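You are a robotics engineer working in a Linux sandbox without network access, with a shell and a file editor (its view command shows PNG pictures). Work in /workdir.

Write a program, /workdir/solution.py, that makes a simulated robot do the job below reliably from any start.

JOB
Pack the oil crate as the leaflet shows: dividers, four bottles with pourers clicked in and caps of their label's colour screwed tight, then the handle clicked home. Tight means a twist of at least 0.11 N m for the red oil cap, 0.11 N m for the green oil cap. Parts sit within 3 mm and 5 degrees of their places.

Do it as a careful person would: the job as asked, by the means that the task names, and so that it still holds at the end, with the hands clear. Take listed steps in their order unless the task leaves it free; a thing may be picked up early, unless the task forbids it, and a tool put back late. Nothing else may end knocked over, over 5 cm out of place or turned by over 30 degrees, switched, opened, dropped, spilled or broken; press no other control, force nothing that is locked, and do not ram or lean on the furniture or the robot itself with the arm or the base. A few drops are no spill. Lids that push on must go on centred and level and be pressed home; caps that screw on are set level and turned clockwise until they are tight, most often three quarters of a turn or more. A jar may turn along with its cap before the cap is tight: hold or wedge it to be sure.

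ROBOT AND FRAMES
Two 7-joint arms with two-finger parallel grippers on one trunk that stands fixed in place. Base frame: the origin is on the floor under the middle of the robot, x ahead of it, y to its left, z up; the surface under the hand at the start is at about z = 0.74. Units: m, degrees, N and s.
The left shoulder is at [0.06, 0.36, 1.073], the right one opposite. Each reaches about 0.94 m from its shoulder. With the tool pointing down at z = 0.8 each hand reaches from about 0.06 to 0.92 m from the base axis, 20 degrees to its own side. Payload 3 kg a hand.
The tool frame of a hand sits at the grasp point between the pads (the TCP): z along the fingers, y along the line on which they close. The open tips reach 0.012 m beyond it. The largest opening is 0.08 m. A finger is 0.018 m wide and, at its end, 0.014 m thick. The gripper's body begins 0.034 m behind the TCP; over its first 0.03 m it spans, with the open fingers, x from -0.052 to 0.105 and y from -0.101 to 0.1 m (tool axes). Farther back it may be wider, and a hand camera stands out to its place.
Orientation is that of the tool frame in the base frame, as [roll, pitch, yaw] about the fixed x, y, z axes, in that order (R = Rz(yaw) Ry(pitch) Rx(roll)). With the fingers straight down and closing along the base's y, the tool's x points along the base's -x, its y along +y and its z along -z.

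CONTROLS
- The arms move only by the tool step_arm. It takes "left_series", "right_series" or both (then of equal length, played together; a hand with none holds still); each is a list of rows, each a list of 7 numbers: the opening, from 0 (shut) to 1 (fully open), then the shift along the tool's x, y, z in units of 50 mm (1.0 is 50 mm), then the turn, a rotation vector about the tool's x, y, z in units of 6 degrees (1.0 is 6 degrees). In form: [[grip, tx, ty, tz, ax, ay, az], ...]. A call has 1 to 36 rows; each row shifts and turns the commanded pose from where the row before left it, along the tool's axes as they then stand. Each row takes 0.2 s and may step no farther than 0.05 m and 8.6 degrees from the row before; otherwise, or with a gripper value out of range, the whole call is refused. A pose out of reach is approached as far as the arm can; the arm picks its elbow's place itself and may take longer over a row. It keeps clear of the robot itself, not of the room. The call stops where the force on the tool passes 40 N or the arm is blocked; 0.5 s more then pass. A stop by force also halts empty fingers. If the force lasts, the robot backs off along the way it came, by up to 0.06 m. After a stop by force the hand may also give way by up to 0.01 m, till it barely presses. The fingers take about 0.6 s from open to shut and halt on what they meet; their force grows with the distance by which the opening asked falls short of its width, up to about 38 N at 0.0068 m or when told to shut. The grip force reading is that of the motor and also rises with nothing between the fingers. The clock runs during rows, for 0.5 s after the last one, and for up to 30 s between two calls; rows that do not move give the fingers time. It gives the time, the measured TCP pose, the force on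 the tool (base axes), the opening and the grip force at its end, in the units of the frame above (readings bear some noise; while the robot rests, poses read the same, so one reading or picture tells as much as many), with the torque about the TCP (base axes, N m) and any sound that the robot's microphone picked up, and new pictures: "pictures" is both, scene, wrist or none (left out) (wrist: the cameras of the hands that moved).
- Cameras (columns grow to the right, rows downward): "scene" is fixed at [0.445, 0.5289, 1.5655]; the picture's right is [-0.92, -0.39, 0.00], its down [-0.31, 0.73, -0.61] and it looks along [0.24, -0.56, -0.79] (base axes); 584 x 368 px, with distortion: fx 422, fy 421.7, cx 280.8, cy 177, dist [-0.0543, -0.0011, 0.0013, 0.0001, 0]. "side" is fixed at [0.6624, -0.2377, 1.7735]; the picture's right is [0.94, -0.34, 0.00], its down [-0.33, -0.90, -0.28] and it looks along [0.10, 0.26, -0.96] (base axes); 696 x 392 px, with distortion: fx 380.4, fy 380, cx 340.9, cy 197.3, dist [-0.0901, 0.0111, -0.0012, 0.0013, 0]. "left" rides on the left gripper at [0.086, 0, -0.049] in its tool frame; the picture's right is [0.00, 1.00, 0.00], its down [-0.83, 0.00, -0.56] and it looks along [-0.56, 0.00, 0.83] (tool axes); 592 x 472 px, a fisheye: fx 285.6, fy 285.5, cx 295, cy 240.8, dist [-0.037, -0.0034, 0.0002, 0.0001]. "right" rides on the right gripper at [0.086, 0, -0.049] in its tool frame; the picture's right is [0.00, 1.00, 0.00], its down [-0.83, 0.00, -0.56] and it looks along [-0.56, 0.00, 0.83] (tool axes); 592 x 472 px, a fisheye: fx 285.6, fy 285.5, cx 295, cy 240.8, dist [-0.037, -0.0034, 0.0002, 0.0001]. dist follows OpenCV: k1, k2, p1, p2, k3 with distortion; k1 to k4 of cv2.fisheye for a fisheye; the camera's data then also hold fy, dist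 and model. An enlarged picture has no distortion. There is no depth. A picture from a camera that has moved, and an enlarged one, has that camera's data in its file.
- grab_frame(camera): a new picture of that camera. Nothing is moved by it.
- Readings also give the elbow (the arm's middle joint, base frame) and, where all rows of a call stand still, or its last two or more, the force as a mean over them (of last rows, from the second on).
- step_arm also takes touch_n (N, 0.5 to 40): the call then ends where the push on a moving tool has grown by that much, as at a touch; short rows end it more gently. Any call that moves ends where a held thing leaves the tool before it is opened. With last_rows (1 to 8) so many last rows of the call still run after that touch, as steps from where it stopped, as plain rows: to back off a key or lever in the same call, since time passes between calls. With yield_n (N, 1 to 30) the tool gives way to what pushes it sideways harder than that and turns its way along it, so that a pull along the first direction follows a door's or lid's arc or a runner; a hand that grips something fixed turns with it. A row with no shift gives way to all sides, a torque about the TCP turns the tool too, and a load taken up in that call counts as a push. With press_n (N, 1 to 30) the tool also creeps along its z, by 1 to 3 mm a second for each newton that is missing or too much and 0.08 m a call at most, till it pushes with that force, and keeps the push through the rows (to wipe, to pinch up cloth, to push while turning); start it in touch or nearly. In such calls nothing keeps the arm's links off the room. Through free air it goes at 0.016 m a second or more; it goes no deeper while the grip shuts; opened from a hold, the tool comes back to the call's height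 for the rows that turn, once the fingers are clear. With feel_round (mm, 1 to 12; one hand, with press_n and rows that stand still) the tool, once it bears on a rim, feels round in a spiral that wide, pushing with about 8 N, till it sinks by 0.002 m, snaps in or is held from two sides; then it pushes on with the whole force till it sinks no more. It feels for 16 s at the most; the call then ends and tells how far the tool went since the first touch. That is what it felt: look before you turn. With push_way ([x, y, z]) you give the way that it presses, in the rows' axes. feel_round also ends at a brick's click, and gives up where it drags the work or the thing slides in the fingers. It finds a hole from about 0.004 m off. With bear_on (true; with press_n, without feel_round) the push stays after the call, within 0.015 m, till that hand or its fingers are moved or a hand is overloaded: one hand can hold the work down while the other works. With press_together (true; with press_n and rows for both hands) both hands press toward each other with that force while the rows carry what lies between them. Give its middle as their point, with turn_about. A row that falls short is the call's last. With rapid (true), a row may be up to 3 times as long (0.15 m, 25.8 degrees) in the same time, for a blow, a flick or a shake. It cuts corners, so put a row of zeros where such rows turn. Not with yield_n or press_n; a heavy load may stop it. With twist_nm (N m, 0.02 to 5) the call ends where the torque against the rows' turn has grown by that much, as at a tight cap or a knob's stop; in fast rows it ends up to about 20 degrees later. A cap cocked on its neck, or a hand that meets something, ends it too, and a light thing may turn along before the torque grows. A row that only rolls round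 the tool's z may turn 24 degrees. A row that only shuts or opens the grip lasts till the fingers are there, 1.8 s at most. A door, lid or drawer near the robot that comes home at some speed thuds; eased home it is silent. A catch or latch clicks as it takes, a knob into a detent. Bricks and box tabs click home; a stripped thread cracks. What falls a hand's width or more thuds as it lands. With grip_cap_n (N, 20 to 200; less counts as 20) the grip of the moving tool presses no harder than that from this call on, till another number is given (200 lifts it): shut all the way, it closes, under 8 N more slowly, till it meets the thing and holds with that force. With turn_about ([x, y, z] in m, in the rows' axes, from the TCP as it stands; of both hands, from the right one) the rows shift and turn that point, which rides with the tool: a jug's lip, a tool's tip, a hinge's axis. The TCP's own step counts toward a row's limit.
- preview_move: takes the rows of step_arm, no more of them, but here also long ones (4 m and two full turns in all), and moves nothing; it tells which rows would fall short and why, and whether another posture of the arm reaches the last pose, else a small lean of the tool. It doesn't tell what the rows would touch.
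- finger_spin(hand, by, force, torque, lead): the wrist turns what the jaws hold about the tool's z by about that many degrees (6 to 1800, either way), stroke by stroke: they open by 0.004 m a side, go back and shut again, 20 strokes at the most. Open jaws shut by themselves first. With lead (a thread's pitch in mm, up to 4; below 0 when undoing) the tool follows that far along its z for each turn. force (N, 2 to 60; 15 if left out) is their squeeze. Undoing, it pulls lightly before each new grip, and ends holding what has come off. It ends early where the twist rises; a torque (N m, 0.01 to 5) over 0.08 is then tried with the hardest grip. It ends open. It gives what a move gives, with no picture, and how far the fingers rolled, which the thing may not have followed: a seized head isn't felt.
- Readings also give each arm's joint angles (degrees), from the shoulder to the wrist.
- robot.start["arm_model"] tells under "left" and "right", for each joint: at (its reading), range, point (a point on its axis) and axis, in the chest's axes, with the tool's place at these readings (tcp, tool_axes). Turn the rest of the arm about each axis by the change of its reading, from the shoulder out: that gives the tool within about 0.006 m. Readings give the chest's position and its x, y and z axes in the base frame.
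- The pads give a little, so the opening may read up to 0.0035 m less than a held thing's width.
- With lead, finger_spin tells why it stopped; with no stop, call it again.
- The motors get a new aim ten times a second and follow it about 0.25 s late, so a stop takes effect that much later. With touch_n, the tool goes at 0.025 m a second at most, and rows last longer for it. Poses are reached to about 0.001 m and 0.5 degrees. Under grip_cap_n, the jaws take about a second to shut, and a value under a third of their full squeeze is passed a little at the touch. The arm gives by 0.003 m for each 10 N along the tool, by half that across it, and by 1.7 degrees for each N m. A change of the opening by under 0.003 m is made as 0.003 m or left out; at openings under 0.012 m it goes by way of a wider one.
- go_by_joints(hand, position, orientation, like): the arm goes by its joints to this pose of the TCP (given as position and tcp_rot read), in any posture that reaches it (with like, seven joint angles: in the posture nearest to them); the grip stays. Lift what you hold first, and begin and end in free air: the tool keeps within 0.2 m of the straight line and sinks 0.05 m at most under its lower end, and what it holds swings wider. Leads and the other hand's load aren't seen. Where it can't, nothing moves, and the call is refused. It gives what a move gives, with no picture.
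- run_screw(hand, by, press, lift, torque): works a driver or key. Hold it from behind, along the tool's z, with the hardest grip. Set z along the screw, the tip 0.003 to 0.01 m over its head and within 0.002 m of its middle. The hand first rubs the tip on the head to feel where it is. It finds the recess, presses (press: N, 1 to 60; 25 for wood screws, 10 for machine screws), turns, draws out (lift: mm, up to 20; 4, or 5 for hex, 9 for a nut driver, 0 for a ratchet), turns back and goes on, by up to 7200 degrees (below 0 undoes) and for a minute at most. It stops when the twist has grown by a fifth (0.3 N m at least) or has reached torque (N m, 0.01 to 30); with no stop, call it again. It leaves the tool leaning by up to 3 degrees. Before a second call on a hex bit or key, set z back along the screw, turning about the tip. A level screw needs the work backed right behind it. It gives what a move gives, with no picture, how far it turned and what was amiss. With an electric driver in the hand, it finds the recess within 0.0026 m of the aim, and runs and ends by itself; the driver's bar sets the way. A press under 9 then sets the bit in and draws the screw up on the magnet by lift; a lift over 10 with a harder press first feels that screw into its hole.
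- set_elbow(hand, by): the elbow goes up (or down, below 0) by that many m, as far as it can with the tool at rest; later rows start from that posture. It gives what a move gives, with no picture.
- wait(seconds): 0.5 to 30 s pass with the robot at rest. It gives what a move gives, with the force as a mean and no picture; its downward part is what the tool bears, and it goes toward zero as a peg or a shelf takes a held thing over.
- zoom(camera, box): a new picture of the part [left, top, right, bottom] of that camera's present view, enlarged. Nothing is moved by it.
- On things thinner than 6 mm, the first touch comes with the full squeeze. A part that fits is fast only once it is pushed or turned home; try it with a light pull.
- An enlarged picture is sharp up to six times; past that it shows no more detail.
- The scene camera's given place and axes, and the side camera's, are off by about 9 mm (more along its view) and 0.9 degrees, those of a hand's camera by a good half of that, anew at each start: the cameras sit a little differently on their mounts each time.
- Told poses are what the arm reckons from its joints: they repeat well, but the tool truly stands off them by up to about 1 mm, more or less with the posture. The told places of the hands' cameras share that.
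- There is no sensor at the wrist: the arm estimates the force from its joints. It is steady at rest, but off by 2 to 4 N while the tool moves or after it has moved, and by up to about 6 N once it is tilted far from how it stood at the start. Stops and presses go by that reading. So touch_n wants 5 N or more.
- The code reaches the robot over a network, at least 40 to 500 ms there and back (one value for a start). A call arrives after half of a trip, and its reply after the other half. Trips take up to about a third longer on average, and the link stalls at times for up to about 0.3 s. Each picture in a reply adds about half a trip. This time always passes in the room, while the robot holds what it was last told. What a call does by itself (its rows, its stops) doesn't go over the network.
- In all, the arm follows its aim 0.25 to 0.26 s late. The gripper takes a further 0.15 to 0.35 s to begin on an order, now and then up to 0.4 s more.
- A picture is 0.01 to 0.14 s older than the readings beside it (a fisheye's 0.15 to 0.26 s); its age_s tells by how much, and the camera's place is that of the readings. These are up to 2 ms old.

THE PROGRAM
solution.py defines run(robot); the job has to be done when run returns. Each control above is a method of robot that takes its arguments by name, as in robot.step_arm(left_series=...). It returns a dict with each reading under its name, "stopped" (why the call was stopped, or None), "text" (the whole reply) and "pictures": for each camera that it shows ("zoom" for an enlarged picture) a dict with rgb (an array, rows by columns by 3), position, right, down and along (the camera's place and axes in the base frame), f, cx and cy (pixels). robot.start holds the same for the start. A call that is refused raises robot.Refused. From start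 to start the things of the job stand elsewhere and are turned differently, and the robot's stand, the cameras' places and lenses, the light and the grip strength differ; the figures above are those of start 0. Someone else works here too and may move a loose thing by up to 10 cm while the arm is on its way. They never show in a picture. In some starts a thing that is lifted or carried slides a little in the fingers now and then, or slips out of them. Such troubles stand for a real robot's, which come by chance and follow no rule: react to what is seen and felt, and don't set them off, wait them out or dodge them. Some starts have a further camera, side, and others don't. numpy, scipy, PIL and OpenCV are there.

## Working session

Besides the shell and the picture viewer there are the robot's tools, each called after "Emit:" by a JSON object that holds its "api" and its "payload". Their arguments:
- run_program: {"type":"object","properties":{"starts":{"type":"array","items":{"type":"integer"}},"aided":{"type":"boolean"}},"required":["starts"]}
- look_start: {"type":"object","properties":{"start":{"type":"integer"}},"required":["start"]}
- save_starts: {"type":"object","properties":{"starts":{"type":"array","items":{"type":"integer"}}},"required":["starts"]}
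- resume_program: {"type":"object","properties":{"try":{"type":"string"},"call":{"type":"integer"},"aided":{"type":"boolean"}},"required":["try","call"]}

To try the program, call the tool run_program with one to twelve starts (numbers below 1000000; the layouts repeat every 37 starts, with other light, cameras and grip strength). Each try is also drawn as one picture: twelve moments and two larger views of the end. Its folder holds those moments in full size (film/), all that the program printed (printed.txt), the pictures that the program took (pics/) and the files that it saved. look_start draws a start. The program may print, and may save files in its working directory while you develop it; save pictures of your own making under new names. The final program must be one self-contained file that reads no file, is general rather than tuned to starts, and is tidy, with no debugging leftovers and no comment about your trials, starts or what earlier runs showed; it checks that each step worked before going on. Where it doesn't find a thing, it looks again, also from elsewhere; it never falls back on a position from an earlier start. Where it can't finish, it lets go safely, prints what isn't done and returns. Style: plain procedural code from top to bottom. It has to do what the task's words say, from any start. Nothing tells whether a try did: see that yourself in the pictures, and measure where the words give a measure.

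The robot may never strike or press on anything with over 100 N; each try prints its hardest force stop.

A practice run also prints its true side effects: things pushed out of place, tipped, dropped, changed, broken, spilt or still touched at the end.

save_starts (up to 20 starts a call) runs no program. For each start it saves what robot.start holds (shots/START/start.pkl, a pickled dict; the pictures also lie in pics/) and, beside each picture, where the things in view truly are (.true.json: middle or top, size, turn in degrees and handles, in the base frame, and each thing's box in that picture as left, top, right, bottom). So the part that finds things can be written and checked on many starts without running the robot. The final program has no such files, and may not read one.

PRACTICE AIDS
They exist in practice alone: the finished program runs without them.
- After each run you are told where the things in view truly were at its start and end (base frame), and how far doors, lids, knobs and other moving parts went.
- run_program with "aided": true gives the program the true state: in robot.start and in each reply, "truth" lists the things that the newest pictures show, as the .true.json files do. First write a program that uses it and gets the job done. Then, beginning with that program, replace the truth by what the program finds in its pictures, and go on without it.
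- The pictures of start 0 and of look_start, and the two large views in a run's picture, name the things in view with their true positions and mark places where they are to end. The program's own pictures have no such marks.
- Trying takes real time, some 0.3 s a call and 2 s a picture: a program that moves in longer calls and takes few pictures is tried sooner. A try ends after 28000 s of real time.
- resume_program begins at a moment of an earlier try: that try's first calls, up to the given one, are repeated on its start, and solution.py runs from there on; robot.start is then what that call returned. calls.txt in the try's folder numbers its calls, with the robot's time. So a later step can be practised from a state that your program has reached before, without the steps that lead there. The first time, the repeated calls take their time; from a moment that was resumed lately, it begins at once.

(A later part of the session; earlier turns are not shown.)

```bash
cd /workdir; cat src/i_job.py
```

```text
# ---------------------------------------------------------------- taking and putting

NOTHING = np.zeros((1, 3))


def way_back(tool):
    """A direction in which to draw back from a hold: along the fingers, and upward as far as their gap allows."""
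    return (UP - tool[2, 1] * tool[:3, 1] - tool[:3, 2]) / 2


def close_on(plan, back):
    """Brings the open fingers over the last stretch to a thing, and shuts them on it."""
    hand, thing = plan.hand, plan.thing
    pick = thing.pose @ plan.hold @ plan.lean
    move_exactly(hand, shifted(pick, back))
    if feel(hand, -back, 8):
        raise Trouble(f"the hand met something on its way to the {thing.kind}")
    set_opening(hand, 0)
    if abs(width_of(hand) - plan.width) > plan.slack:
        raise Trouble(f"the fingers didn't close well on the {thing.kind}")
    miss = inverse(tool_of(hand)) @ pick
    thing.grip = frame(miss[:3, 3] * (1, 0, 1), turn_of(miss) * (0, 1, 0)) @ inverse(plan.hold)
    thing.holder, world.held_width[hand] = hand, plan.width


def pick_up(plan):
    hand, thing = plan.hand, plan.thing
    make_way_for(hand)
    world.failed_picks.append((hand, plan.pick))
    world.opening[hand] = min(plan.width + GRIP_PLAY[family(thing)], FULL_OPENING)
    view = look(hand, *route(hand, shifted(plan.pick, 0.04 * way_back(plan.pick))))
    if thing.seat and thing.seat.done:
        check_crate(view)
    elif not locate(thing, [enlarge(view, cloud_of(thing)) if is_round(thing) else view], 0.008, 6, 0.0003):
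        raise Trouble(f"the {thing.kind} isn't where it was")
    thing.origin = thing.pose
    close_on(plan, 0.028 * way_back(plan.pick))
    world.failed_picks.pop()


def pass_on(plan):
    """Holds a pinched thing out to the other hand, which takes it by its top; the empty hand then draws back."""
    giver, hand, thing = plan.passing.hand, plan.hand, plan.thing
    lift(giver, 0.025)
    views = [look(giver, *route(giver, plan.meeting @ plan.passing.hold))]
    world.busy.add(hand)
    world.opening[hand] = plan.width + GRIP_PLAY[family(thing)]
    try:
        for back in (0.12, 0.05):
            if not measure_grip(thing, views + [look(hand, thing.pose @ plan.hold @ frame((0, 0, -back)))], "pinch"):
                raise Trouble(f"the {thing.kind} can't be made out in the fingers")
        close_on(plan, -0.028 * (thing.pose @ plan.hold)[:3, 2])
    finally:
        for empty in filter(lambda either: not held_by(either), HANDS):
            set_opening(empty, width_of(empty) + RELEASE_PLAY)
            move(empty, world.aim[empty] @ frame((0, 0, -0.08)), stride=0.02)
    make_way_for(hand)


def take(plan):
    pick_up(plan.passing or plan)
    if plan.passing:
        pass_on(plan)


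def let_go(hand, thing, pose):
    """Opens the fingers around a thing that now rests at this pose, and draws back."""
    thing.holder = None
    relocate(thing, pose)
    set_opening(hand, world.held_width[hand] + RELEASE_PLAY)
    move(hand, shifted(world.aim[hand], 0.045 * way_back(world.aim[hand])), stride=0.02)


def set_down(plan):
    """Carries the held thing to a free place and stands it there, or as nearly as the hand can."""
    hand, thing, righted = plan.hand, plan.thing, is_toppled(plan.thing)
    lift(hand, 0.025)
    view = look(hand, *route(hand, shifted(plan.put, 0.012 * UP)))
    if righted:
        lowest = min(cloud_of(thing)[:, 2].min(), apply(tool_of(hand), HAND_CORNERS)[:, 2].min() - 0.001)
        feel(hand, (level_at(plan.target[:3, 3]) + 0.0005 - lowest) * UP, 6)
        let_go(hand, thing, thing.pose)
        inspect(thing)
        return
    if family(thing) in GRIP_RANGES and measure_grip(thing, [view, enlarge(view, cloud_of(thing))]):
        move(hand, shifted(plan.target @ inverse(thing.grip), 0.008 * UP))
    feel(hand, -0.02 * UP, 6)
    let_go(hand, thing, plan.target)
    if not locate(thing, [look(hand)], 0.008, 8, 0.0003):
        raise Trouble(f"the {thing.kind} doesn't stand where it was put")


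def free_places(thing, needed):
    """Poses at which a loose thing can stand clear of the points that are needed for other work, best first."""
    model = SHAPES[thing.kind]
    radius = np.linalg.norm(model.cloud[:, :2], axis=1).max() + 0.02 * is_toppled(thing)
    spots = thing.pose[:3, 3] + grid(span(0.5, 0.01), span(0.5, 0.01), [0])
    spots = spots[(room_at(spots) > radius + 0.005) & (from_shoulders(spots).min(0) < 0.78)]

    def distance_to(points):
        return cKDTree(points[:, :2]).query(spots[:, :2])[0] - radius

    others = distance_to(np.vstack([cloud_of(other) for other in world.things if other is not thing]))
    wanted = distance_to(np.vstack([cloud_of(other) for other in world.things
                                    if family(other) in ("crate", "divider", "handle")]))
    cost = 3 * np.linalg.norm(spots - thing.pose[:3, 3], axis=1) + ramp(others, 0.04, 0.01) + ramp(wanted, 0.11, 0.04)
    cost += 2 * ramp(from_shoulders(spots).min(0), 0.72, 0.78)
    if is_toppled(thing):
        cost += 3 * ramp(others, 0.1, 0.01) + ramp(room_at(spots), 0.06, 0.03)
    cost[(others < 0.01) | (distance_to(needed[needed[:, 2] < TRAY + model.high[2] + 0.01]) < 0.018)] = np.inf
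    while cost.min(initial=np.inf) < np.inf:
        best = spots[cost.argmin()]
        yield upright(*best[:2], level_at(best))
        cost[np.linalg.norm(spots - best, axis=1) < 0.035] = np.inf


def room_to_pick(plan):
    first = plan.passing or plan
    return apply(first.pick, hand_points(first.width + GRIP_PLAY[family(plan.thing)], 0.008))


def can_take(plan):
    """Asks the robot whether its arms can do a pick and the put that follows."""
    first = plan.passing or plan
    make_way_for(first.hand)
    ways = {first.hand: route(first.hand, first.pick)}
    for step in (plan.passing, plan) if plan.passing else ():
        ways.setdefault(step.hand, []).append(plan.meeting @ step.hold)
    ways[plan.hand] += [shifted(plan.put, 0.1 * UP), plan.put]
    return all(can_reach(hand, *poses) for hand, poses in ways.items())


def park(thing, needed=NOTHING, depth=0):
    """Stands a loose thing clear of the points that are needed for other work; tells whether anything was moved."""
    for ways_to_hold in (holds, rough_holds) if is_round(thing) else (holds,):
        options = all_pick_options(thing, ways_to_hold)[:4 if is_round(thing) else 12]
        unblocked = [option for option in options if not option.blockers]
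        if options and not unblocked and depth < 2:
            also_needed = np.vstack([needed, room_to_pick(options[0])])
            if any(park(other, also_needed, depth + 1) for other in options[0].blockers):
                return True
        for place in free_places(thing, needed) if unblocked else ():
            plan = plan_move(unblocked, turned_alike(place, 20))
            if plan and not plan.blockers and can_take(plan):
                take(plan)
                set_down(plan)
                return True
    return False


def clear_way(plan, needed=NOTHING):
    """Parks one of the things that stand in the way of a plan; tells whether it could."""
    needed = np.vstack([needed, room_to_pick(plan), apply(plan.put, hand_points(plan.width + RELEASE_PLAY, 0.008))])
    return any(park(thing, needed) for thing in sorted(plan.blockers, key=lambda thing: -SHAPES[thing.kind].high[2]))


def slide_clear(thing):
    """Does one step toward sliding a fallen part to where it can be pinched; tells whether it could."""
    plan = plan_slide(thing)
    if not plan or plan.blockers:
        return plan and clear_way(plan, plan.swept)
    hand = plan.hand
    make_way_for(hand)
    world.failed_picks.append((hand, plan.pick))
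    world.opening[hand] = 0
    if not locate(thing, [look(hand, *route(hand, shifted(plan.pick, 0.04 * UP)))], 0.008, 6, 0.0003):
        raise Trouble(f"the {thing.kind} isn't where it was")
    feel(hand, -0.055 * UP, 6)
    play({hand: still(hand, 2) + rows_through(hand, [shifted(world.aim[hand], plan.way)], 0.005)}, press_n=8)
    thing.pose = plan.end.pose
    look_over_table()
    return True


# ---------------------------------------------------------------- getting ready

LONGEST_DRAW = 0.045
CRATE_FOOTPRINT = np.vstack([grid(span(0.06, 0.01), span(0.06, 0.01), [0]),
                             grid([-0.071, 0.071], span(0.015, 0.015), [0])])


def stand_up_toppled():
    """Does one step toward standing up the small parts that lie; tells whether a step was done."""
    return any(park(thing) for thing in world.things if is_toppled(thing))


def draw_tray_closer():
    """If the far divider is out of reach, draws its tray a little closer by the near one; tells whether it did."""
    dividers = [thing for thing in loose_things() if thing.kind == "divider"]
    if len(dividers) < 2 or world.tray_drawn:
        return False
    near, far = sorted(dividers, key=lambda thing: thing.pose[0, 3])
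    toward = heading(180 + wrap(yaw_of(near.pose) + 90, 180))
    picks = [far.pose @ way.hold @ way.lean for way in holds(far) if way.cost < 2.3]
    way = next((way for way in np.arange(0, LONGEST_DRAW, 0.002) for pick in picks
                if spare_reach("left", shifted(pick, way * toward)) > 0.006), LONGEST_DRAW)
    if way < 0.003:
        return False
    way = min(way + 0.01, LONGEST_DRAW)
    plan = plan_move(all_pick_options(near), [shifted(near.pose, way * toward)], [far])
    if not plan:
        return False
    tray = min(world.trays, key=lambda tray: apart(tray, near.pose))
    swept = apply(shifted(tray, way * toward), grid(*[span(half, 0.005) for half in TRAY_HALF + 0.01], [0]))
    swept = swept[off_tray(swept) > 0]
    plan.blockers |= {thing for thing in world.things if can_park(thing) and off_tray(middle_of(thing)) > 0
                      and cKDTree(swept[:, :2]).query(cloud_of(thing)[:, :2])[0].min() < 0.004}
    if plan.blockers:
        return clear_way(plan, swept)
    take(plan)
    world.tray_drawn = True
    world.stands = [(shifted(pose, way * toward) if apart(pose, near.pose) < 0.1 else pose, *size)
                    for pose, *size in world.stands]
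    move(plan.hand, plan.put, stride=0.002)
    let_go(plan.hand, near, plan.target)
    for thing in world.things:
        if thing is not near and (abs(apply(inverse(tray), middle_of(thing))[:2]) < TRAY_HALF).all():
            thing.pose = shifted(thing.pose, way * toward)
    look_over_table()
    return True


def farther_shoulder(places):
    return from_shoulders(places).max(0)


def gaps_to_crate(pose):
    """How far each loose thing would be from the crate at this pose."""
    local = apply(inverse(pose), [middle_of(thing) for thing in loose_things()])
    return (abs(local[:, :2]) - (0.07, 0.06)).max(1) - [1.2 * SHAPES[thing.kind].high[1] for thing in loose_things()]


def bring_crate_closer():
    """Does one step toward standing the crate where both hands reach all of it; tells whether one was needed."""
    crate = world.crate
    now = farther_shoulder(crate.pose[:3, 3])
    if now < 0.75 or any(seat.part and seat.kind != "divider" for seat in world.seats):
        return False
    places = crate.pose[:3, 3] + grid(span(0.25, 0.01), span(0.25, 0.01), [0])
    places = places[(room_at(places) > 0.06) & (off_tray(places) > 0) & (farther_shoulder(places) < now - 0.015)]
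    choices = []
    for place in places:
        for turn in span(45, 15):
            target = upright(*place[:2], TABLE, yaw_of(crate.pose) + turn)
            room = room_at(apply(target, CRATE_FOOTPRINT)).min()
            if room > 0.005:
                gaps = gaps_to_crate(target)
                cost = 120 * max(0, farther_shoulder(place) - 0.73) + abs(turn) / 60 + ramp(room, 0.02, 0.005)
                cost += 2 * apart(target, crate.pose) + (2 * (gaps < 0.01) + ramp(gaps, 0.035, 0.01)).sum()
                choices.append((cost, target, {thing for thing, gap in zip(loose_things(), gaps) if gap < 0.01}))
    options = all_pick_options(crate)
    for cost, target, in_the_way in sorted(choices, key=lambda choice: choice[0])[:20]:
        plan = plan_move(options, [target], in_the_way)
        if plan and all(map(can_park, in_the_way)) and cost < 120 * (now - 0.73):
            plan.blockers |= in_the_way
            if plan.blockers:
                return clear_way(plan, apply(target, CRATE_FOOTPRINT))
            take(plan)
            set_down(plan)
            return True
    return False


def cost_of_drag(way):
    """How badly the crate would stand after a straight drag; infinite if something is in its way."""
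    poses = [shifted(world.crate.pose, part * way) for part in np.linspace(0, 1, 5)]
    rooms = np.array([room_at(apply(pose, CRATE_FOOTPRINT)).min() for pose in poses])
    gaps = np.array([gaps_to_crate(pose) for pose in poses])
    if (rooms < min(rooms[0], 0.005)).any() or rooms[-1] == 0 or (gaps < gaps[0].clip(max=0.008)).any():
        return np.inf
    too_far = max(0, farther_shoulder(poses[-1][:3, 3]) - 0.75)
    return 120 * too_far + 5 * ramp(gaps[-1], 0.06, 0).sum() + 10 * np.linalg.norm(way)


def drag_crate():
    """Drags the loaded crate by an uncapped bottle, into reach and away from loose parts; tells whether it could."""
    packed = [thing for thing in world.things if thing not in loose_things()]
    bottles = [seat.below.below.part for seat in world.seats if "cap" in seat.kind and not seat.part]
    options = {bottle: all_pick_options(bottle) for bottle in bottles if bottle}
    ways = sorted(grid(span(0.12, 0.01), span(0.12, 0.01), [0]), key=cost_of_drag)
    for way in [way for way in ways[:30] if cost_of_drag(way) < cost_of_drag(0 * way) - 1]:
        plans = [plan_move([option for option in own if abs(option.pick[:3, 1] @ way) > 0.8 * np.linalg.norm(way)],
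                           [shifted(bottle.pose, way)], packed) for bottle, own in options.items()]
        plans = [plan for plan in plans if plan and not plan.blockers]
        if plans:
            plan = min(plans, key=lambda plan: plan.cost - 1000 * way @ (plan.pick - world.crate.pose)[:3, 3])
            take(plan)
            plan.thing.holder = None
            move(plan.hand, shifted(world.aim[plan.hand], way), stride=0.004)
            let_go(plan.hand, world.crate, shifted(world.crate.pose, way))
            look_over_table()
            return True
    return False


# ---------------------------------------------------------------- packing

# For each family: how far above its seat it begins to go in, from how much higher the seat is looked at,
# how far above the seat it may come to rest before it is made fast, and how often it is tried.
ENTRY = {"divider": 0.058, "bottle": 0.058, "pourer": 0.008, "cap": 0.0145, "handle": 0.024}
LOOK_FROM = {"divider": 0.02, "bottle": 0.015, "pourer": 0.022, "cap": 0.036, "handle": 0.015}
RESTS_WITHIN = {"divider": 0.003, "bottle": 0.004, "pourer": 0.005, "cap": 0.0115, "handle": 0.007}
ATTEMPTS = {"divider": 4, "bottle": 4, "pourer": 6, "cap": 8, "handle": 4}

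# Where the attempts aim, in the tool's axes, from the measured place.
FEELING_ROUND = np.array([(0, 0), (1.2, 0), (-1.2, 0), (0, 0), (0, 1), (0, -1), (2.4, 0), (-2.4, 0)]) / 1000

# A part that has gone in this deep is let go and looked at: it may have slid in the fingers and be home already.
SURELY_IN = 0.036

# In N m: well above the 0.11 that counts as tight.
CAP_TWIST = 0.28


def make_seats():
    """Where each part belongs, in the order of the leaflet: in the crate's axes, or in those of the part below."""
    def seat(kind, pose, stage, below=None):
        return SimpleNamespace(kind=kind, pose=pose, stage=stage, below=below, part=None, done=False)

    seats = [seat("divider", upright(0, 0, 0.008), 0),
             seat("divider", upright(0, 0, 0.064, 90) @ frame(turn=(180, 0, 0)), 1)]
    for x in (-0.02725, 0.02725):
        for y, colour in ((-0.02725, "green"), (0.02725, "red")):
            bottle = seat(colour + " bottle", upright(x, y, 0.008), 2)
            pourer = seat("pourer", upright(0, 0, 0.12), 3, bottle)
            seats += [bottle, pourer, seat(colour + " cap", upright(0, 0, -0.004), 4, pourer)]
    return sorted(seats + [seat("handle", upright(0, 0, 0.036), 5)], key=lambda seat: seat.stage)


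def plan_packing(seats):
    """The cheapest way to fill one of the seats, or to go on with a part that is in its seat but not yet fast."""
    plans = []
    for thing in world.things:
        fitting = [seat for seat in seats
                   if seat.kind == thing.kind and (seat.part is thing or not (seat.part or thing.seat))]
        for hand in HANDS if fitting and not is_toppled(thing) else ():
            options = pick_options(hand, thing)
            for seat in fitting:
                beneath = [parent_of(seat), parent_of(seat.below)] if seat.below else []
                plan = plan_move(options, turned_alike(seat_pose(seat), 15 if is_round(thing) else 180), beneath)
                if plan:
                    plan.seat, plan.turn = seat, inverse(seat_pose(seat)) @ plan.target
                    plans.append(plan)
    return min(plans, key=lambda plan: plan.cost + 0.5 * (plan.hand not in world.busy), default=None)


def aim_of(plan):
    """The tool pose that brings the held part to its seat, as both were last measured."""
    return seat_pose(plan.seat) @ plan.turn @ inverse(plan.thing.grip)


def measure_both(plan, view):
    """Measures the held part and its seat in the same pictures, so that the camera's errors cancel."""
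    thing, parent = plan.thing, parent_of(plan.seat)
    check_crate(view)
    if family(thing) not in GRIP_RANGES:
        return
    views = [view, enlarge(view, np.vstack([cloud_of(thing), cloud_in(plan.seat)]))]
    if not measure_grip(thing, views):
        raise Trouble(f"the {thing.kind} can't be made out in the fingers")
    if parent is not world.crate:
        relocate(parent, shifted(parent.pose, seat_pose(parent.seat)[:3, 3] - parent.pose[:3, 3]))
        locate(parent, views, 0.0025, 2, 0.0001)


def height_over(hand, goal):
    return tool_of(hand)[2, 3] - goal[2, 3]


def nudge_down(hand, goal, height):
    """Pushes lightly toward a height over the goal, and wiggles if resisted; tells whether the tool got there."""
    play({hand: rows_through(hand, [shifted(goal, height * UP)], 0.003)})
    if is_held_up(hand):
        wiggle(hand)
    return not is_held_up(hand)


def push_down(hand, goal, rests_within):
    """Feels down toward the goal, with a wiggle where the part sticks; tells whether it got there."""
    for _ in range(6):
        feel(hand, -(height_over(hand, goal) + 0.008) * UP, 6)
        if height_over(hand, goal) < rests_within:
            return True
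        if not nudge_down(hand, goal, height_over(hand, goal) - 0.003):
            break
    return False


def ease_in(hand, goal, entry, rests_within):
    """Lowers the held part into a narrow place; tells whether it went all the way."""
    if family(held_by(hand)) == "cap":
        feel(hand, -(height_over(hand, goal) + 0.002) * UP, 6)
        return height_over(hand, goal) < rests_within
    if feel(hand, (entry + 0.004 - height_over(hand, goal)) * UP, 8):
        return False
    return (all(nudge_down(hand, goal, max(entry - depth, rests_within)) for depth in (0.003, 0.006))
            and push_down(hand, goal, rests_within))


def lower_into_seat(plan):
    hand, kind = plan.hand, family(plan.thing)
    over = (ENTRY[kind] + LOOK_FROM[kind]) * UP
    packed = np.vstack([cloud_of(thing) for thing in world.things if thing.seat or thing is world.crate])
    lift(hand, 0.025)
    clear = shifted(aim_of(plan), (packed[:, 2].max() + 0.03 - cloud_in(plan.seat)[:, 2].min()) * UP)
    check_crate(look(hand, *route(hand, within_reach(hand, clear))))
    for aside in FEELING_ROUND[:ATTEMPTS[kind]]:
        measure_both(plan, look(hand, *route_down(hand, shifted(aim_of(plan), over))))
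        goal = aim_of(plan) @ frame((*aside, 0))
        move_exactly(hand, shifted(goal, over))
        if ease_in(hand, goal, ENTRY[kind], RESTS_WITHIN[kind]) or height_over(hand, goal) < ENTRY[kind] - SURELY_IN:
            return
        move(hand, shifted(goal, over), stride=0.02)
    raise Trouble(f"the {plan.thing.kind} won't go in")


def click_home(hand):
    """Presses the held part into its seat; tells whether it was heard to click."""
    return any("snap" in play({hand: still(hand, 10)}, press_n=30)["text"] for _ in range(2))


def twists_hard(hand, turn):
    """Turns the gripped cap slowly, bearing down on it so that the crate stays put; tells whether the twist rose."""
    reply = play({hand: still(hand, 3) + turning(hand, 3, turn // 3)}, press_n=20, twist_nm=CAP_TWIST)
    return "torque" in (reply["stopped"] or "")


def screw_tight(hand):
    """Runs the held cap down its three turns of thread; tells whether it was found tight twice at one angle.

    The bottle turns along till it wedges in its cell, so it is turned back toward the middle of that play.
    """
    x, y, _ = world.aim[hand][:3, 3]
    play({hand: turning(hand, 7, 4)}, press_n=5)
    held_by(hand).holder = None
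    call("finger_spin", hand=hand, by=930, torque=CAP_TWIST, lead=3)
    for _ in range(5):
        place = vec(x, y, tool_of(hand)[2, 3])
        set_opening(hand, GRIP_WIDTH["cap"] + RELEASE_PLAY)
        move(hand, tool_pose(place, middle_yaw(hand, place) + 50))
        set_opening(hand, 0)
        if twists_hard(hand, 99):
            play({hand: turning(hand, -1.5, 2)})
            if twists_hard(hand, 12):
                play({hand: turning(hand, -0.9, 2)})
                return True
    return False


def is_home(hand, seat):
    """Looks at a part that was just let go; tells whether it sits right in its seat."""
    view = look(hand)
    if family(seat.part) == "divider":
        place, (yaw, _) = world.aim[hand][:3, 3] + 0.045 * UP, angles_of(hand, world.aim[hand])
        across = tool_pose(place, yaw + np.copysign(70, middle_yaw(hand, place) - yaw))
        views = [view, look(hand, *route(hand, across))]
    else:
        views = [view, enlarge(view, cloud_of(seat.part))]
    if family(seat.part) == "cap":
        about_cap = frame(tool_of(hand)[:3, 3])
        ranges, spreads = (0.003, 0.003, 0, 0, 0, 24), (0.003, 0.003, 0.0005, 0, 0, 4)
        relocate(world.crate, fit_pose(world.crate, [view], ranges, spreads, about_cap)[0])
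    if not (locate(world.crate, [view], 0.006, 4, 0.001) and locate(seat.part, views, 0.004, 4, 0.003)):
        raise Trouble(f"the {seat.kind} isn't seen in its place")
    miss = middle_of(seat.part) - apply(seat_pose(seat), SHAPES[seat.kind].middle)
    if np.linalg.norm(miss[:2]) > 0.005 or miss[2] > 0.003:
        return False
    relocate(seat.part, shifted(seat.part.pose, -miss[2] * UP))
    return True


def pack(plan):
    hand, thing, seat = plan.hand, plan.thing, plan.seat
    again = seat.part is thing
    take(plan)
    if not again:
        lower_into_seat(plan)
        thing.seat, seat.part = seat, thing
    if family(thing) == "cap":
        fast = tilt_of(tool_of(hand)) > 178.5 and screw_tight(hand)
    elif family(thing) in ("pourer", "handle"):
        fast = click_home(hand) or again
    else:
        fast = not again or push_down(hand, aim_of(plan), RESTS_WITHIN[family(thing)])
    height = 0 if fast else max(0, height_over(hand, aim_of(plan)))
    let_go(hand, thing, shifted(seat_pose(seat) @ plan.turn, height * UP))
    seat.done = is_home(hand, seat) and fast
    if again and not seat.done:
        raise Trouble(f"the {thing.kind} isn't fast in its place")


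def make_packable(thing):
    """Does one step toward bringing a loose part to where it can be taken for packing; tells whether it could."""
    if has_fallen(thing):
        return can_park(thing) and park(thing) or slide_clear(thing)
    return can_park(thing) and not is_toppled(thing) and not all_pick_options(thing) and park(thing)


def work_on(seats):
    """Does the next thing that brings one of these seats closer to being done."""
    if stand_up_toppled() or draw_tray_closer() or bring_crate_closer():
        return
    plan = plan_packing([seat for seat in seats if seat.part] or seats)
    if plan and not plan.blockers:
        pack(plan)
    elif not (plan and clear_way(plan) or any(map(make_packable, world.things)) or drag_crate()):
        raise Trouble(f"no way is found to pack a {seats[0].kind}")


def put_back(thing):
    """Returns a held thing to where it was taken; if it was turned upright since, it is stood on a free place."""
    hand, around = thing.holder, obstacles()
    rest = resting(thing.kind, (180 * (thing.grip[2, 2] > 0), 0, 0))
    targets = [thing.origin]
    if tilt_of(thing.origin @ inverse(thing.grip)) < 180 - STEEPEST_LEAN:
        targets = [target @ rest for place in free_places(thing, NOTHING) for target in turned_alike(place, 30)]
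    costs = [rate(hand, target @ inverse(thing.grip), world.held_width[hand], around)[0] for target in targets]
    target = targets[np.argmin(np.round(costs))]
    goal, entry = target @ inverse(thing.grip), STANDS[thing.kind][1] - 0.005 if thing.kind in STANDS else 0.002
    make_way_for(hand)
    move(hand, *route(hand, shifted(goal, (entry + 0.03) * UP)))
    ease_in(hand, goal, entry, 0.002)
    let_go(hand, thing, target)


def free_hands():
    for hand in HANDS:
        if held_by(hand):
            put_back(held_by(hand))
        elif world.opening[hand] == 0:
            set_opening(hand, width_of(hand) + RELEASE_PLAY)


def clear_hands():
    for hand in HANDS:
        send_home(hand)


# ---------------------------------------------------------------- the whole job

MOST_STEPS = 90
MOST_TROUBLES = 10


def begin(robot):
    world.robot, world.reading = robot, dict(robot.start)
    world.aim = {hand: tool_of(hand) for hand in HANDS}
    world.mount = {hand: NOMINAL_MOUNT for hand in HANDS}
    world.wood = {hand: np.zeros(3, np.float32) for hand in HANDS}
    world.opening = {hand: FULL_OPENING for hand in HANDS}
    world.held_width, world.busy = {}, set()
    world.things, world.trays, world.stands, world.crate = [], [], [], None
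    world.fixtures, world.tray_drawn, world.failed_picks = NOTHING, False, []
    world.seats = make_seats()


def run(robot):
    begin(robot)
    must_look, troubles = True, 0
    for _ in range(MOST_STEPS):
        if not open_seats() or troubles == MOST_TROUBLES:
            break
        try:
            if must_look:
                free_hands()
                look_over_table()
            must_look = False
            work_on(open_seats())
        except (Trouble, robot.Refused) as trouble:
            print(f"Trouble: {trouble}.")
            must_look, troubles = True, troubles + 1
    for last_step in (free_hands, free_hands, clear_hands):
        try:
            last_step()
        except (Trouble, robot.Refused) as trouble:
            print(f"Trouble: {trouble}.")
    undone = [seat.kind for seat in world.seats if not seat.done]
    print("Not done: " + ", ".join(undone) + "." if undone else "The crate is packed.")
```

```bash
cd /workdir; cat tools/sm.py; cat tools/p.sh; cat build.py; ls dev; grep -n "won't go in" runs/06[01]_*/printed.txt runs/05[789]_*/printed.txt | head -20
```

```text
"""sm.py RUN: one-glance summary of the tries of a run"""
import sys,glob,re
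for d in sorted(glob.glob('/workdir/runs/%s_*'%sys.argv[1])):
    try: L=open(d+'/log.txt').read().split('\n')
    except OSError: continue
    out=[]
    for l in L:
        m=re.match(r'(\d+) (\d+)s\s+(.*)',l)
        if not m:
            if 'Error' in l: out.append(l[:150])
            continue
        n,t,x=m.groups()
        if x.startswith('VERDICT'): out.append(re.sub(r"'[a-z ]* OUT',? ?",'',x)[:150]+' out%d'%x.count('OUT'))
        elif x.startswith(('TROUBLE','cannot','TRUTH','FORCED','SLIDE','PASS')): out.append(n+' '+x[:110])
        elif x.startswith('EASE') and ('False' in x or not x.endswith('[]')): out.append(n+' '+re.sub(r'J . \[.*?\]','',x)[:70])
        elif x.startswith('HOME') and 'False' in x: out.append(n+' '+x[:60])
        elif x.startswith('STOCK') and not x.startswith('STOCK missing [] []'): out.append(n+' '+x[:130])
        elif x.startswith('INSPECT'): out.append(n+' '+x[:100])
        elif x.startswith('grip'):
            c=re.search(r'change \[(.*?)\] \[(.*?)\]',x);a,b=[[abs(float(v)) for v in g.split()] for g in c.groups()]
            if max(a)>3.5 or max(b)>3: out.append(n+' '+x[:120])
        elif 'go_by_joints' in x: out.append(n+' J'+x[0])
        elif 'heard' in x and 'snap' not in x: out.append(n+' '+x[x.index('heard')-1:][:60])
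    print(d.split('/')[-1],t+'s:',' | '.join(re.sub(r'\s+',' ',o) for o in out)[:int(sys.argv[2]) if sys.argv[2:] else 900])
#!/bin/bash
# p.sh TRY FROM TO [WIDTH] [GREP-V]
awk -v a=$2 -v b=$3 '$1>=a && $1<=b' /workdir/runs/$1/log.txt | grep -v "${5:-zzzz}" | grep -v "  {} .*stops so far" | sed "s/, 'stops so far[^']*'//; s/'hand': '[a-z]*', //; s/stopped in row [0-9]* ([a-z]* hand): //; s/  */ /g; s/'touch_n'/t/" | cut -c1-${4:-190}
"""build.py [dev] [stop=N] [resume=TRY:CALL] [relook] [extra files...]: concatenates src/*.py (and dev files) into solution.py"""
import glob,sys,base64
text=''.join(open(f).read() for f in sorted(glob.glob('/workdir/src/[a-z]_*.py')))
for a in sys.argv[1:]:
    if a.startswith('stop='): text+='\nSTOP_STAGE=%s\n'%a[5:]
    if a=='relook': text+='\nRELOOK=True\n'
    if a.startswith('resume='):
        t,n=a[7:].split(':');text+='\nRESUME=(%d,%r)\n'%(int(n),base64.b64encode(open('/workdir/runs/%s/state%04d.pkl'%(t,int(n)),'rb').read()))
if 'dev' in sys.argv: text+='\n\n'+open('/workdir/dev/hook.py').read()
for f in sys.argv[1:]:
    if f.endswith('.py'): text+='\n\n'+open(f).read()
open('/workdir/solution.py','w').write(text)
compile(text,'solution.py','exec');print(len(text.split('\n')),'lines')
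base.py
cal0.py
cal1.py
cal2.py
cal3.py
cal4.py
cal5.py
col0.py
col1.py
dv.py
e0.py
fall.py
fb.py
fc.py
fd.py
fing.pkl
fv.py
fz.py
hook.py
mounts.pkl
mounts2.pkl
ms.pkl
plan_map.py
pv.py
t1.py
t10.py
t11.py
t12.py
t13.py
t14.py
t15.py
t16.py
t17.py
t18.py
t19.py
t2.py
t20.py
t21.py
t22.py
t23.py
t24.py
t25.py
t26.py
t27.py
t28.py
t29.py
t3.py
t30.py
t31.py
t32.py
t4.py
t40.py
t41.py
t42.py
t43.py
t44.py
t45.py
t46.py
t47.py
t48.py
t49.py
t5.py
t50.py
t51.py
t52.py
t53.py
t54.py
t6.py
t7.py
t8.py
t9.py
x1.py
x10.py
x11.py
x12.py
x13.py
x14.py
x2.py
x3.py
x4.py
x5.py
x6.py
x7.py
x8.py
x9.py
runs/061_start158/printed.txt:1:Trouble: the divider won't go in.
runs/061_start164/printed.txt:1:Trouble: the divider won't go in.
```

```bash
cd /workdir; cat dev/hook.py 2>/dev/null | head -150; cat dev/x9.py; cat dev/fv.py
```

```text
# ======== dev hook ========
import pickle,copy,time,traceback,base64
np.set_printoptions(linewidth=220,suppress=True,precision=2)
DEV=SimpleNamespace(n=0,truth={},fits=[],stop=globals().get('STOP_STAGE',9),last=None,t0=time.process_time(),aided=False,events=[],qs=[])
KINDS={'oil gift crate':'crate','slotted divider':'divider','sesame oil bottle':'red bottle','perilla oil bottle':'green bottle','oil pourer':'pourer','red oil cap':'red cap','green oil cap':'green cap','crate handle':'handle'}
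def log(*a):
    with open('log.txt','a') as f: print('%d %.0fs'%(DEV.n,world.reading.get('clock',0)),*a,file=f)
def extra(r): return [l[:150].replace('hand out of reach, approached as far as the arm can','SHORT') for l in r['text'].split('\n') if 'out of reach' in l or not l.startswith(('clock','left_','right_','chest','left joints','right joints','left ','right ','stops so far'))]
def nearest_truth(kind,p):
    c=[t for t in (DEV.last or []) if KINDS.get(t['name'])==kind]
    return min(c,key=lambda t:np.linalg.norm(t['centre']-p)) if c else None
def err(thing):
    t=nearest_truth(thing.kind,middle_of(thing))
    if not t: return ''
    return 'err %s yaw %.1f tilt %.1f/%s'%(((middle_of(thing)-t['centre'])*1e3).round(1),0 if is_round(thing) else wrap(yaw_of(thing.pose)-t['yaw'],180),tilt_of(thing.pose),t['tilt'])
class Spy:
    def __init__(s,r): s.r=r;s.start=r.start;s.Refused=r.Refused
    def __getattr__(s,name):
        def f(**k):
            r=getattr(s.r,name)(**k);DEV.n+=1
            if r.get('pictures'):
                for c,p in r['pictures'].items(): p['ref']=(int(p['rgb'][::7,::7].astype(int).sum()),c)
                if 'truth' in r and name!='zoom': DEV.last=r['truth']
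            DEV.text=r.get('text','')
            if name!='preview_move':
                h='left' if 'left_series' in k or k.get('hand')=='left' else 'right'
                e=extra(r);o={a:b for a,b in k.items() if 'series' not in a and a not in('pictures','camera','box')}
                if (e or o) and h+'_position' in r: world.reading['clock']=r['clock'];log('   ',h[0],name if name!='step_arm' else '',o,r[h+'_position'],r[h+'_tcp_rot'],'F',r[h+'_wrist_force'],'w',r[h+'_gripper_width'],*(['T',r[h+'_torque']] if 'twist_nm' in k or name=='finger_spin' else []),[x.replace('the force on the tool changed by as much as was asked','TOUCH').split('; the commanded')[0] for x in e])
            return r
        return f
_make_view=make_view
def make_view(hand,picture,place,width):
    v=_make_view(hand,picture,place,width);v.ref=(picture.get('ref'),hand,list(place),width);return v
def snapshot(): return copy.deepcopy({k:(v if k!='things' else v) for k,v in vars(world).items() if k not in('robot','reading')})
def plain(o,memo):
    if id(o) in memo: return memo[id(o)]
    if isinstance(o,(Thing,SimpleNamespace)):
        n=memo[id(o)]=SimpleNamespace();n.__dict__.update({k:plain(v,memo) for k,v in vars(o).items()});n.is_thing=isinstance(o,Thing);return n
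    if isinstance(o,list): return [plain(x,memo) for x in o]
    if isinstance(o,dict): return {k:plain(v,memo) for k,v in o.items()}
    return o.copy() if isinstance(o,(np.ndarray,set)) else o
def unplain(o,memo):
    if id(o) in memo: return memo[id(o)]
    if isinstance(o,SimpleNamespace):
        n=memo[id(o)]=Thing(None,None) if o.is_thing else SimpleNamespace();n.__dict__.update({k:unplain(v,memo) for k,v in vars(o).items() if k!='is_thing'});return n
    if isinstance(o,list): return [unplain(x,memo) for x in o]
    if isinstance(o,dict): return {k:unplain(v,memo) for k,v in o.items()}
    return o
def state(light=False): return plain({k:v for k,v in vars(world).items() if k not in(('robot','reading','room','fixtures') if light else ('robot','reading'))},{})
_fit_pose=fit_pose
def fit_pose(thing,views,ranges,spreads,pivot=None):
    r=_fit_pose(thing,views,ranges,spreads,pivot);DEV.q=r[1:];DEV.qs.append(r[1:])
    if thing in world.things and len(views)<=2 and len(DEV.qs)<3:
        with open('fits.pkl','ab') as f: pickle.dump(dict(n=DEV.n,world=state(True),i=world.things.index(thing),views=[v.ref for v in views],args=(ranges,spreads,pivot),result=r,truth=DEV.last),f)
    return r
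_locate=locate
def locate(thing,views,*a,**k):
    p=thing.pose.copy();DEV.q=(0,0);DEV.qs=[];ok=_locate(thing,views,*a,**k)
    if len(views)<=2 or not ok: log('  locate',thing.kind,ok,'q %.2f n %d'%max(DEV.qs),'moved',((thing.pose[:3,3]-p[:3,3])*1e3).round(1),err(thing))
    return ok
_measure_grip=measure_grip
def measure_grip(thing,views,*a):
    g=thing.grip.copy();DEV.qs=[];ok=_measure_grip(thing,views,*a);c=thing.grip@inverse(g)
    log('  grip',thing.kind,ok,'q %.2f n %d'%DEV.qs[0],*(['wide %.2f'%max(DEV.qs[1:])[0]] if DEV.qs[1:] else []),'change',(c[:3,3]*1e3).round(1),turn_of(c).round(1),err(thing));return ok
_take=take
def take(plan):
    y,l=angles_of(plan.hand,plan.pick);y2,l2=angles_of(plan.hand,plan.put)
    log('TAKE',plan.hand,plan.thing.kind,plan.pick[:3,3].round(3).tolist(),'yaw %.0f lean %.0f'%(y,np.linalg.norm(l)),'->',getattr(plan,'seat',None) and 'seat' or 'table',plan.put[:3,3].round(3).tolist(),'yaw %.0f lean %.0f cost %.1f'%(y2,np.linalg.norm(l2),plan.cost))
    _take(plan);log('  width',width_of(plan.hand),'J',plan.hand[0],world.reading[plan.hand+'_joint angles'])
_ease=ease_in
def ease_in(hand,goal,entry,within):
    DEV.w=[];ok=_ease(hand,goal,entry,within);log('  EASE',held_by(hand).kind,ok,'h %.1f'%(height_over(hand,goal)*1e3),'J',hand[0],world.reading[hand+'_joint angles'],'wiggles',DEV.w);return ok
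_home=is_home
def is_home(hand,seat):
    ok=_home(hand,seat);c=nearest_truth('crate',middle_of(world.crate));log('  HOME',seat.kind,ok,((middle_of(seat.part)-apply(seat_pose(seat),SHAPES[seat.kind].middle))*1e3).round(1),c and (c['centre'][:2],c['yaw']));return ok
_wiggle=wiggle
def wiggle(hand):
    z=tool_of(hand)[2,3];_wiggle(hand);DEV.w.append('%.4f>%.1f'%(z,(z-tool_of(hand)[2,3])*1e3))
_inspect=inspect
def inspect(thing,*a):
    DEV.qs=[];_inspect(thing,*a);t=world.things[-1];log('INSPECT',t.kind,middle_of(t).round(3).tolist(),'q %.2f'%max(DEV.qs)[0],err(t))
_can=can_reach
def can_reach(hand,*g):
    r=_can(hand,*g)
    if not r: log('  cannot reach',DEV.text[:200])
    return r
_stock=take_stock
def take_stock(views):
    m=_stock(views);log('STOCK missing',m,[(t.kind,middle_of(t).round(3).tolist(),round(tilt_of(t.pose))) for t in world.things if not t.seat and (5<tilt_of(t.pose)<175+9*is_round(t) or abs(cloud_of(t)[:,2].min()-level_at(middle_of(t)))>.002)]);return m
_Tinit=Trouble.__init__
DEV.troubles=0
def _ti(s,m): _Tinit(s,m);log('TROUBLE',m);DEV.troubles+=1
Trouble.__init__=_ti
class Stop(BaseException): pass
_work_on=work_on
def work_on(seats):
    pickle.dump(state(),open('state%04d.pkl'%DEV.n,'wb'));log('STATE stage',seats[0].stage,'cpu %.0f'%(time.process_time()-DEV.t0))
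    if seats[0].stage>=DEV.stop or DEV.troubles>=globals().get('MAXT',9): raise Stop()
    _work_on(seats)
_begin=begin
def begin(robot):
    _begin(robot)
    if globals().get('RESUME'):
        DEV.n=RESUME[0];vars(world).update(unplain(pickle.loads(base64.b64decode(RESUME[1])),{}))
        world.failed_picks=getattr(world,'failed_picks',[])
        for x in world.seats: x.done=getattr(x,'done',bool(x.part))
        real=look_over_table;g=globals()
        def once(): g['look_over_table']=real
        if not globals().get('RELOOK'): g['look_over_table']=once
        else: world.aim={h:tool_of(h) for h in HANDS}
def verdict(robot):
    T={}
    for c in ('scene','side','left','right'):
        try: r=robot.grab_frame(camera=c)
        except Exception: continue
        for t in r.get('truth',[]): T[t['name'],tuple(t['centre'])]=t
    T=list(T.values());C=[t for t in T if t['name']=='oil gift crate']
    if not C: return
    back=inverse(upright(*C[0]['centre'][:2],.74,C[0]['yaw']));out=[]
    Z={'divider':36,'bottle':72,'pourer':138.5,'cap':139,'handle':116}
    for t in T:
        k=KINDS.get(t['name'],t['name']);f=k.split()[-1]
        if f not in Z: continue
        p=apply(back,t['centre'])*1e3;e=np.r_[abs(p[:2])-(27.25 if f in('bottle','pourer','cap') else 0),p[2]-Z[f]]
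        y=0 if f in('cap','pourer') else wrap(t['yaw']-C[0]['yaw'],90 if f=='divider' else 180)
        if abs(e).max()>2.4 or abs(y)>3.5 or 2.5<t['tilt']<177.5: out.append('%s %s y%.0f t%s'%(k,e.round(0),y,t['tilt']) if abs(e).max()<25 else k+' OUT')
    log('VERDICT',len(T),out);print('VERDICT',len(T),out if len(out)<5 else len(out))
_run=run
def run(robot):
    robot=Spy(robot);DEV.last=robot.start.get('truth')
    try: _run(robot)
    except Stop: pass
    except Exception: log(traceback.format_exc());print(traceback.format_exc()[-600:])
    if 'truth' in robot.start: verdict(robot)
_call=call
DEV.seen={}
def call(control,**k):
    r=_call(control,**k)
    if 'truth' in r and r.get('pictures') and control!='zoom':
        for t in world.things:
            x=nearest_truth(t.kind,middle_of(t))
            if x and not t.seat and 0.012<np.linalg.norm(x['centre']-middle_of(t))<.13 and DEV.seen.get(id(t))!=tuple(x['centre']) and (t.holder or not any(np.linalg.norm(x['centre']-middle_of(o))<.008 for o in world.things)):
                DEV.seen[id(t)]=tuple(x['centre']);log('TRUTH',t.kind,t.holder,'off by',((x['centre']-middle_of(t))*1e3).round(),'tilt',x['tilt'])
    return r
_pass_on=pass_on
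def pass_on(plan):
    log('PASS',plan.thing.kind,'by',plan.passing.hand,'w %.1f'%(width_of(plan.passing.hand)*1e3));_pass_on(plan)
_plan_slide=plan_slide
def plan_slide(thing):
    p=_plan_slide(thing);log('SLIDE',thing.kind,p and ((p.way*1e3).round(),round(float(p.cost),1),[b.kind for b in p.blockers]));return p
# forced slip-out
import random
X=SimpleNamespace(count=None,n=0,done=False)
_begin9=begin
def begin(robot):
    _begin9(robot);rng=random.Random(int(robot.start['left_position'][0]*1e4)+int(robot.start['pictures']['left']['rgb'].sum()))
    X.fam=rng.choice(FAMS);X.which=rng.choice({'divider':(1,2),'bottle':(1,2,3)}.get(X.fam,(1,)));X.k=rng.randrange(2,KMAX)
    X.done=bool(globals().get('RESUME'))
    if not X.done and not globals().get('STOP_STAGE'): DEV.stop={'divider':2,'bottle':3,'crate':2,'pourer':4,'cap':5}.get(X.fam,9)
_take9=take
def take(plan):
    _take9(plan)
    if family(plan.thing)==X.fam and not X.done and not (X.fam=='divider' and not hasattr(plan,'seat')):
        X.n+=1
        if X.n==X.which: X.count=0;X.hand=plan.hand;X.w=plan.width
_play9=play
def play(series,pictures='none',**o):
    if X.count is not None and X.hand in series:
        rows=[list(r) for r in series[X.hand]]
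        if X.count+len(rows)>X.k or o:
            k=0 if o else X.k-X.count;rows+=still(X.hand,6)
            for r in rows[k:k+3]: r[0]=min(1,(X.w+.012)/.08)
            log('FORCED SLIP',X.fam,X.which,'row',X.k);X.count=None;X.done=True;series={X.hand:rows}
        else: X.count+=len(rows)
    return _play9(series,pictures,**o)
"""replay of logged fits: load(try) -> records; setup(rec) -> thing, views"""
from base import *
import json,base
def load(t):
    R=[]
    with open(f'/workdir/runs/{t}/fits.pkl','rb') as f:
        while True:
            try: R.append(pickle.load(f));R[-1]['try']=t
            except EOFError: return R
def unplain(o,memo):
    if id(o) in memo: return memo[id(o)]
    if isinstance(o,SimpleNamespace):
        n=memo[id(o)]=Thing(None,None) if o.is_thing else SimpleNamespace();n.__dict__.update({k:unplain(v,memo) for k,v in vars(o).items() if k!='is_thing'});return n
    if isinstance(o,list): return [unplain(x,memo) for x in o]
    if isinstance(o,dict): return {k:unplain(v,memo) for k,v in o.items()}
    return o
INDEX={}
def picture(t,n,c):
    if (t,c) not in INDEX:
        INDEX[t,c]={int(cv2.imread(f)[::7,::7].astype(int).sum()):f[:-4] for f in glob.glob(f'/workdir/runs/{t}/pics/*_{c}.png')}
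    b=INDEX[t,c].get(n) or f'/workdir/runs/{t}/pics/{n:03d}_{c}';p=json.load(open(b+'.json'));p['rgb']=cv2.imread(b+'.png')[...,::-1].copy();return p
def setup(r):
    vars(world).update(unplain(r['world'],{}));vs=[]
    for (n,c),h,place,w in r['views']:
        p=picture(r['try'],n,c);v=make_view(h,p,place,w);v.rgb=p['rgb'];vs.append(v)
    return world.things[r['i']],vs
def kind(r): return r['world']['things'][r['i']].kind
def held(r): return bool(r['world']['things'][r['i']].holder)
def apply_result(t,res):
    if t.holder: t.grip=res[0]
    else: t.pose=res[0]
def show(recs,out='a',cols=4,size=460,refit=False):
    ims=[];lab=[]
    for r in recs:
        t,vs=setup(r);res=fit_pose(t,vs,*r['args']) if refit else r['result'];apply_result(t,res)
        ims.append(overlay(vs[-1],t,None,size));lab.append('%s %d %s q%.2f'%(r['try'][-7:],r['n'],t.kind,res[1]))
    montage(ims,cols,f'/workdir/view/{out}.png',None,lab)
if __name__=='__main__':
    recs=[]
    for a in sys.argv[1:]:
        t,ns=a.split(':');recs+=[r for r in load(t) if r['n'] in map(int,ns.split(','))]
    show(recs)
def load_state(t,n):
    vars(world).update(unplain(pickle.load(open(f'/workdir/runs/{t}/state{n:04d}.pkl','rb')),{}))
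    world.reading={h+k:v for h in HANDS for k,v in (('_position',world.aim[h][:3,3]),('_tcp_rot',Rotation.from_matrix(world.aim[h][:3,:3]).as_euler('xyz',degrees=True)),('_gripper_width',world.opening[h]))}
def view_of(t,n,h,w=.08,cam=None):
    b=f'/workdir/runs/{t}/pics/{n:03d}_{cam or h}';p=json.load(open(b+'.json'));p['rgb']=cv2.imread(b+'.png')[...,::-1].copy()
    R=np.column_stack([p['right'],p['down'],p['along']])@NOMINAL_MOUNT[:3,:3].T
    return make_view(h,p,np.array(p['position'])-R@NOMINAL_MOUNT[:3,3],w)
def surveys(t):
    ns=sorted(int(f.split('/')[-1][:-9]) for f in glob.glob(f'/workdir/runs/{t}/pics/*_left.png'))
    import os
    ns=[n for n in ns if n and os.path.exists(f'/workdir/runs/{t}/pics/{n:03d}_right.png')]
    return [ns[k:k+5] for k in range(0,len(ns),5)]
def survey_views(t,k): return [view_of(t,n,h) for n in surveys(t)[k] for h in HANDS]
```

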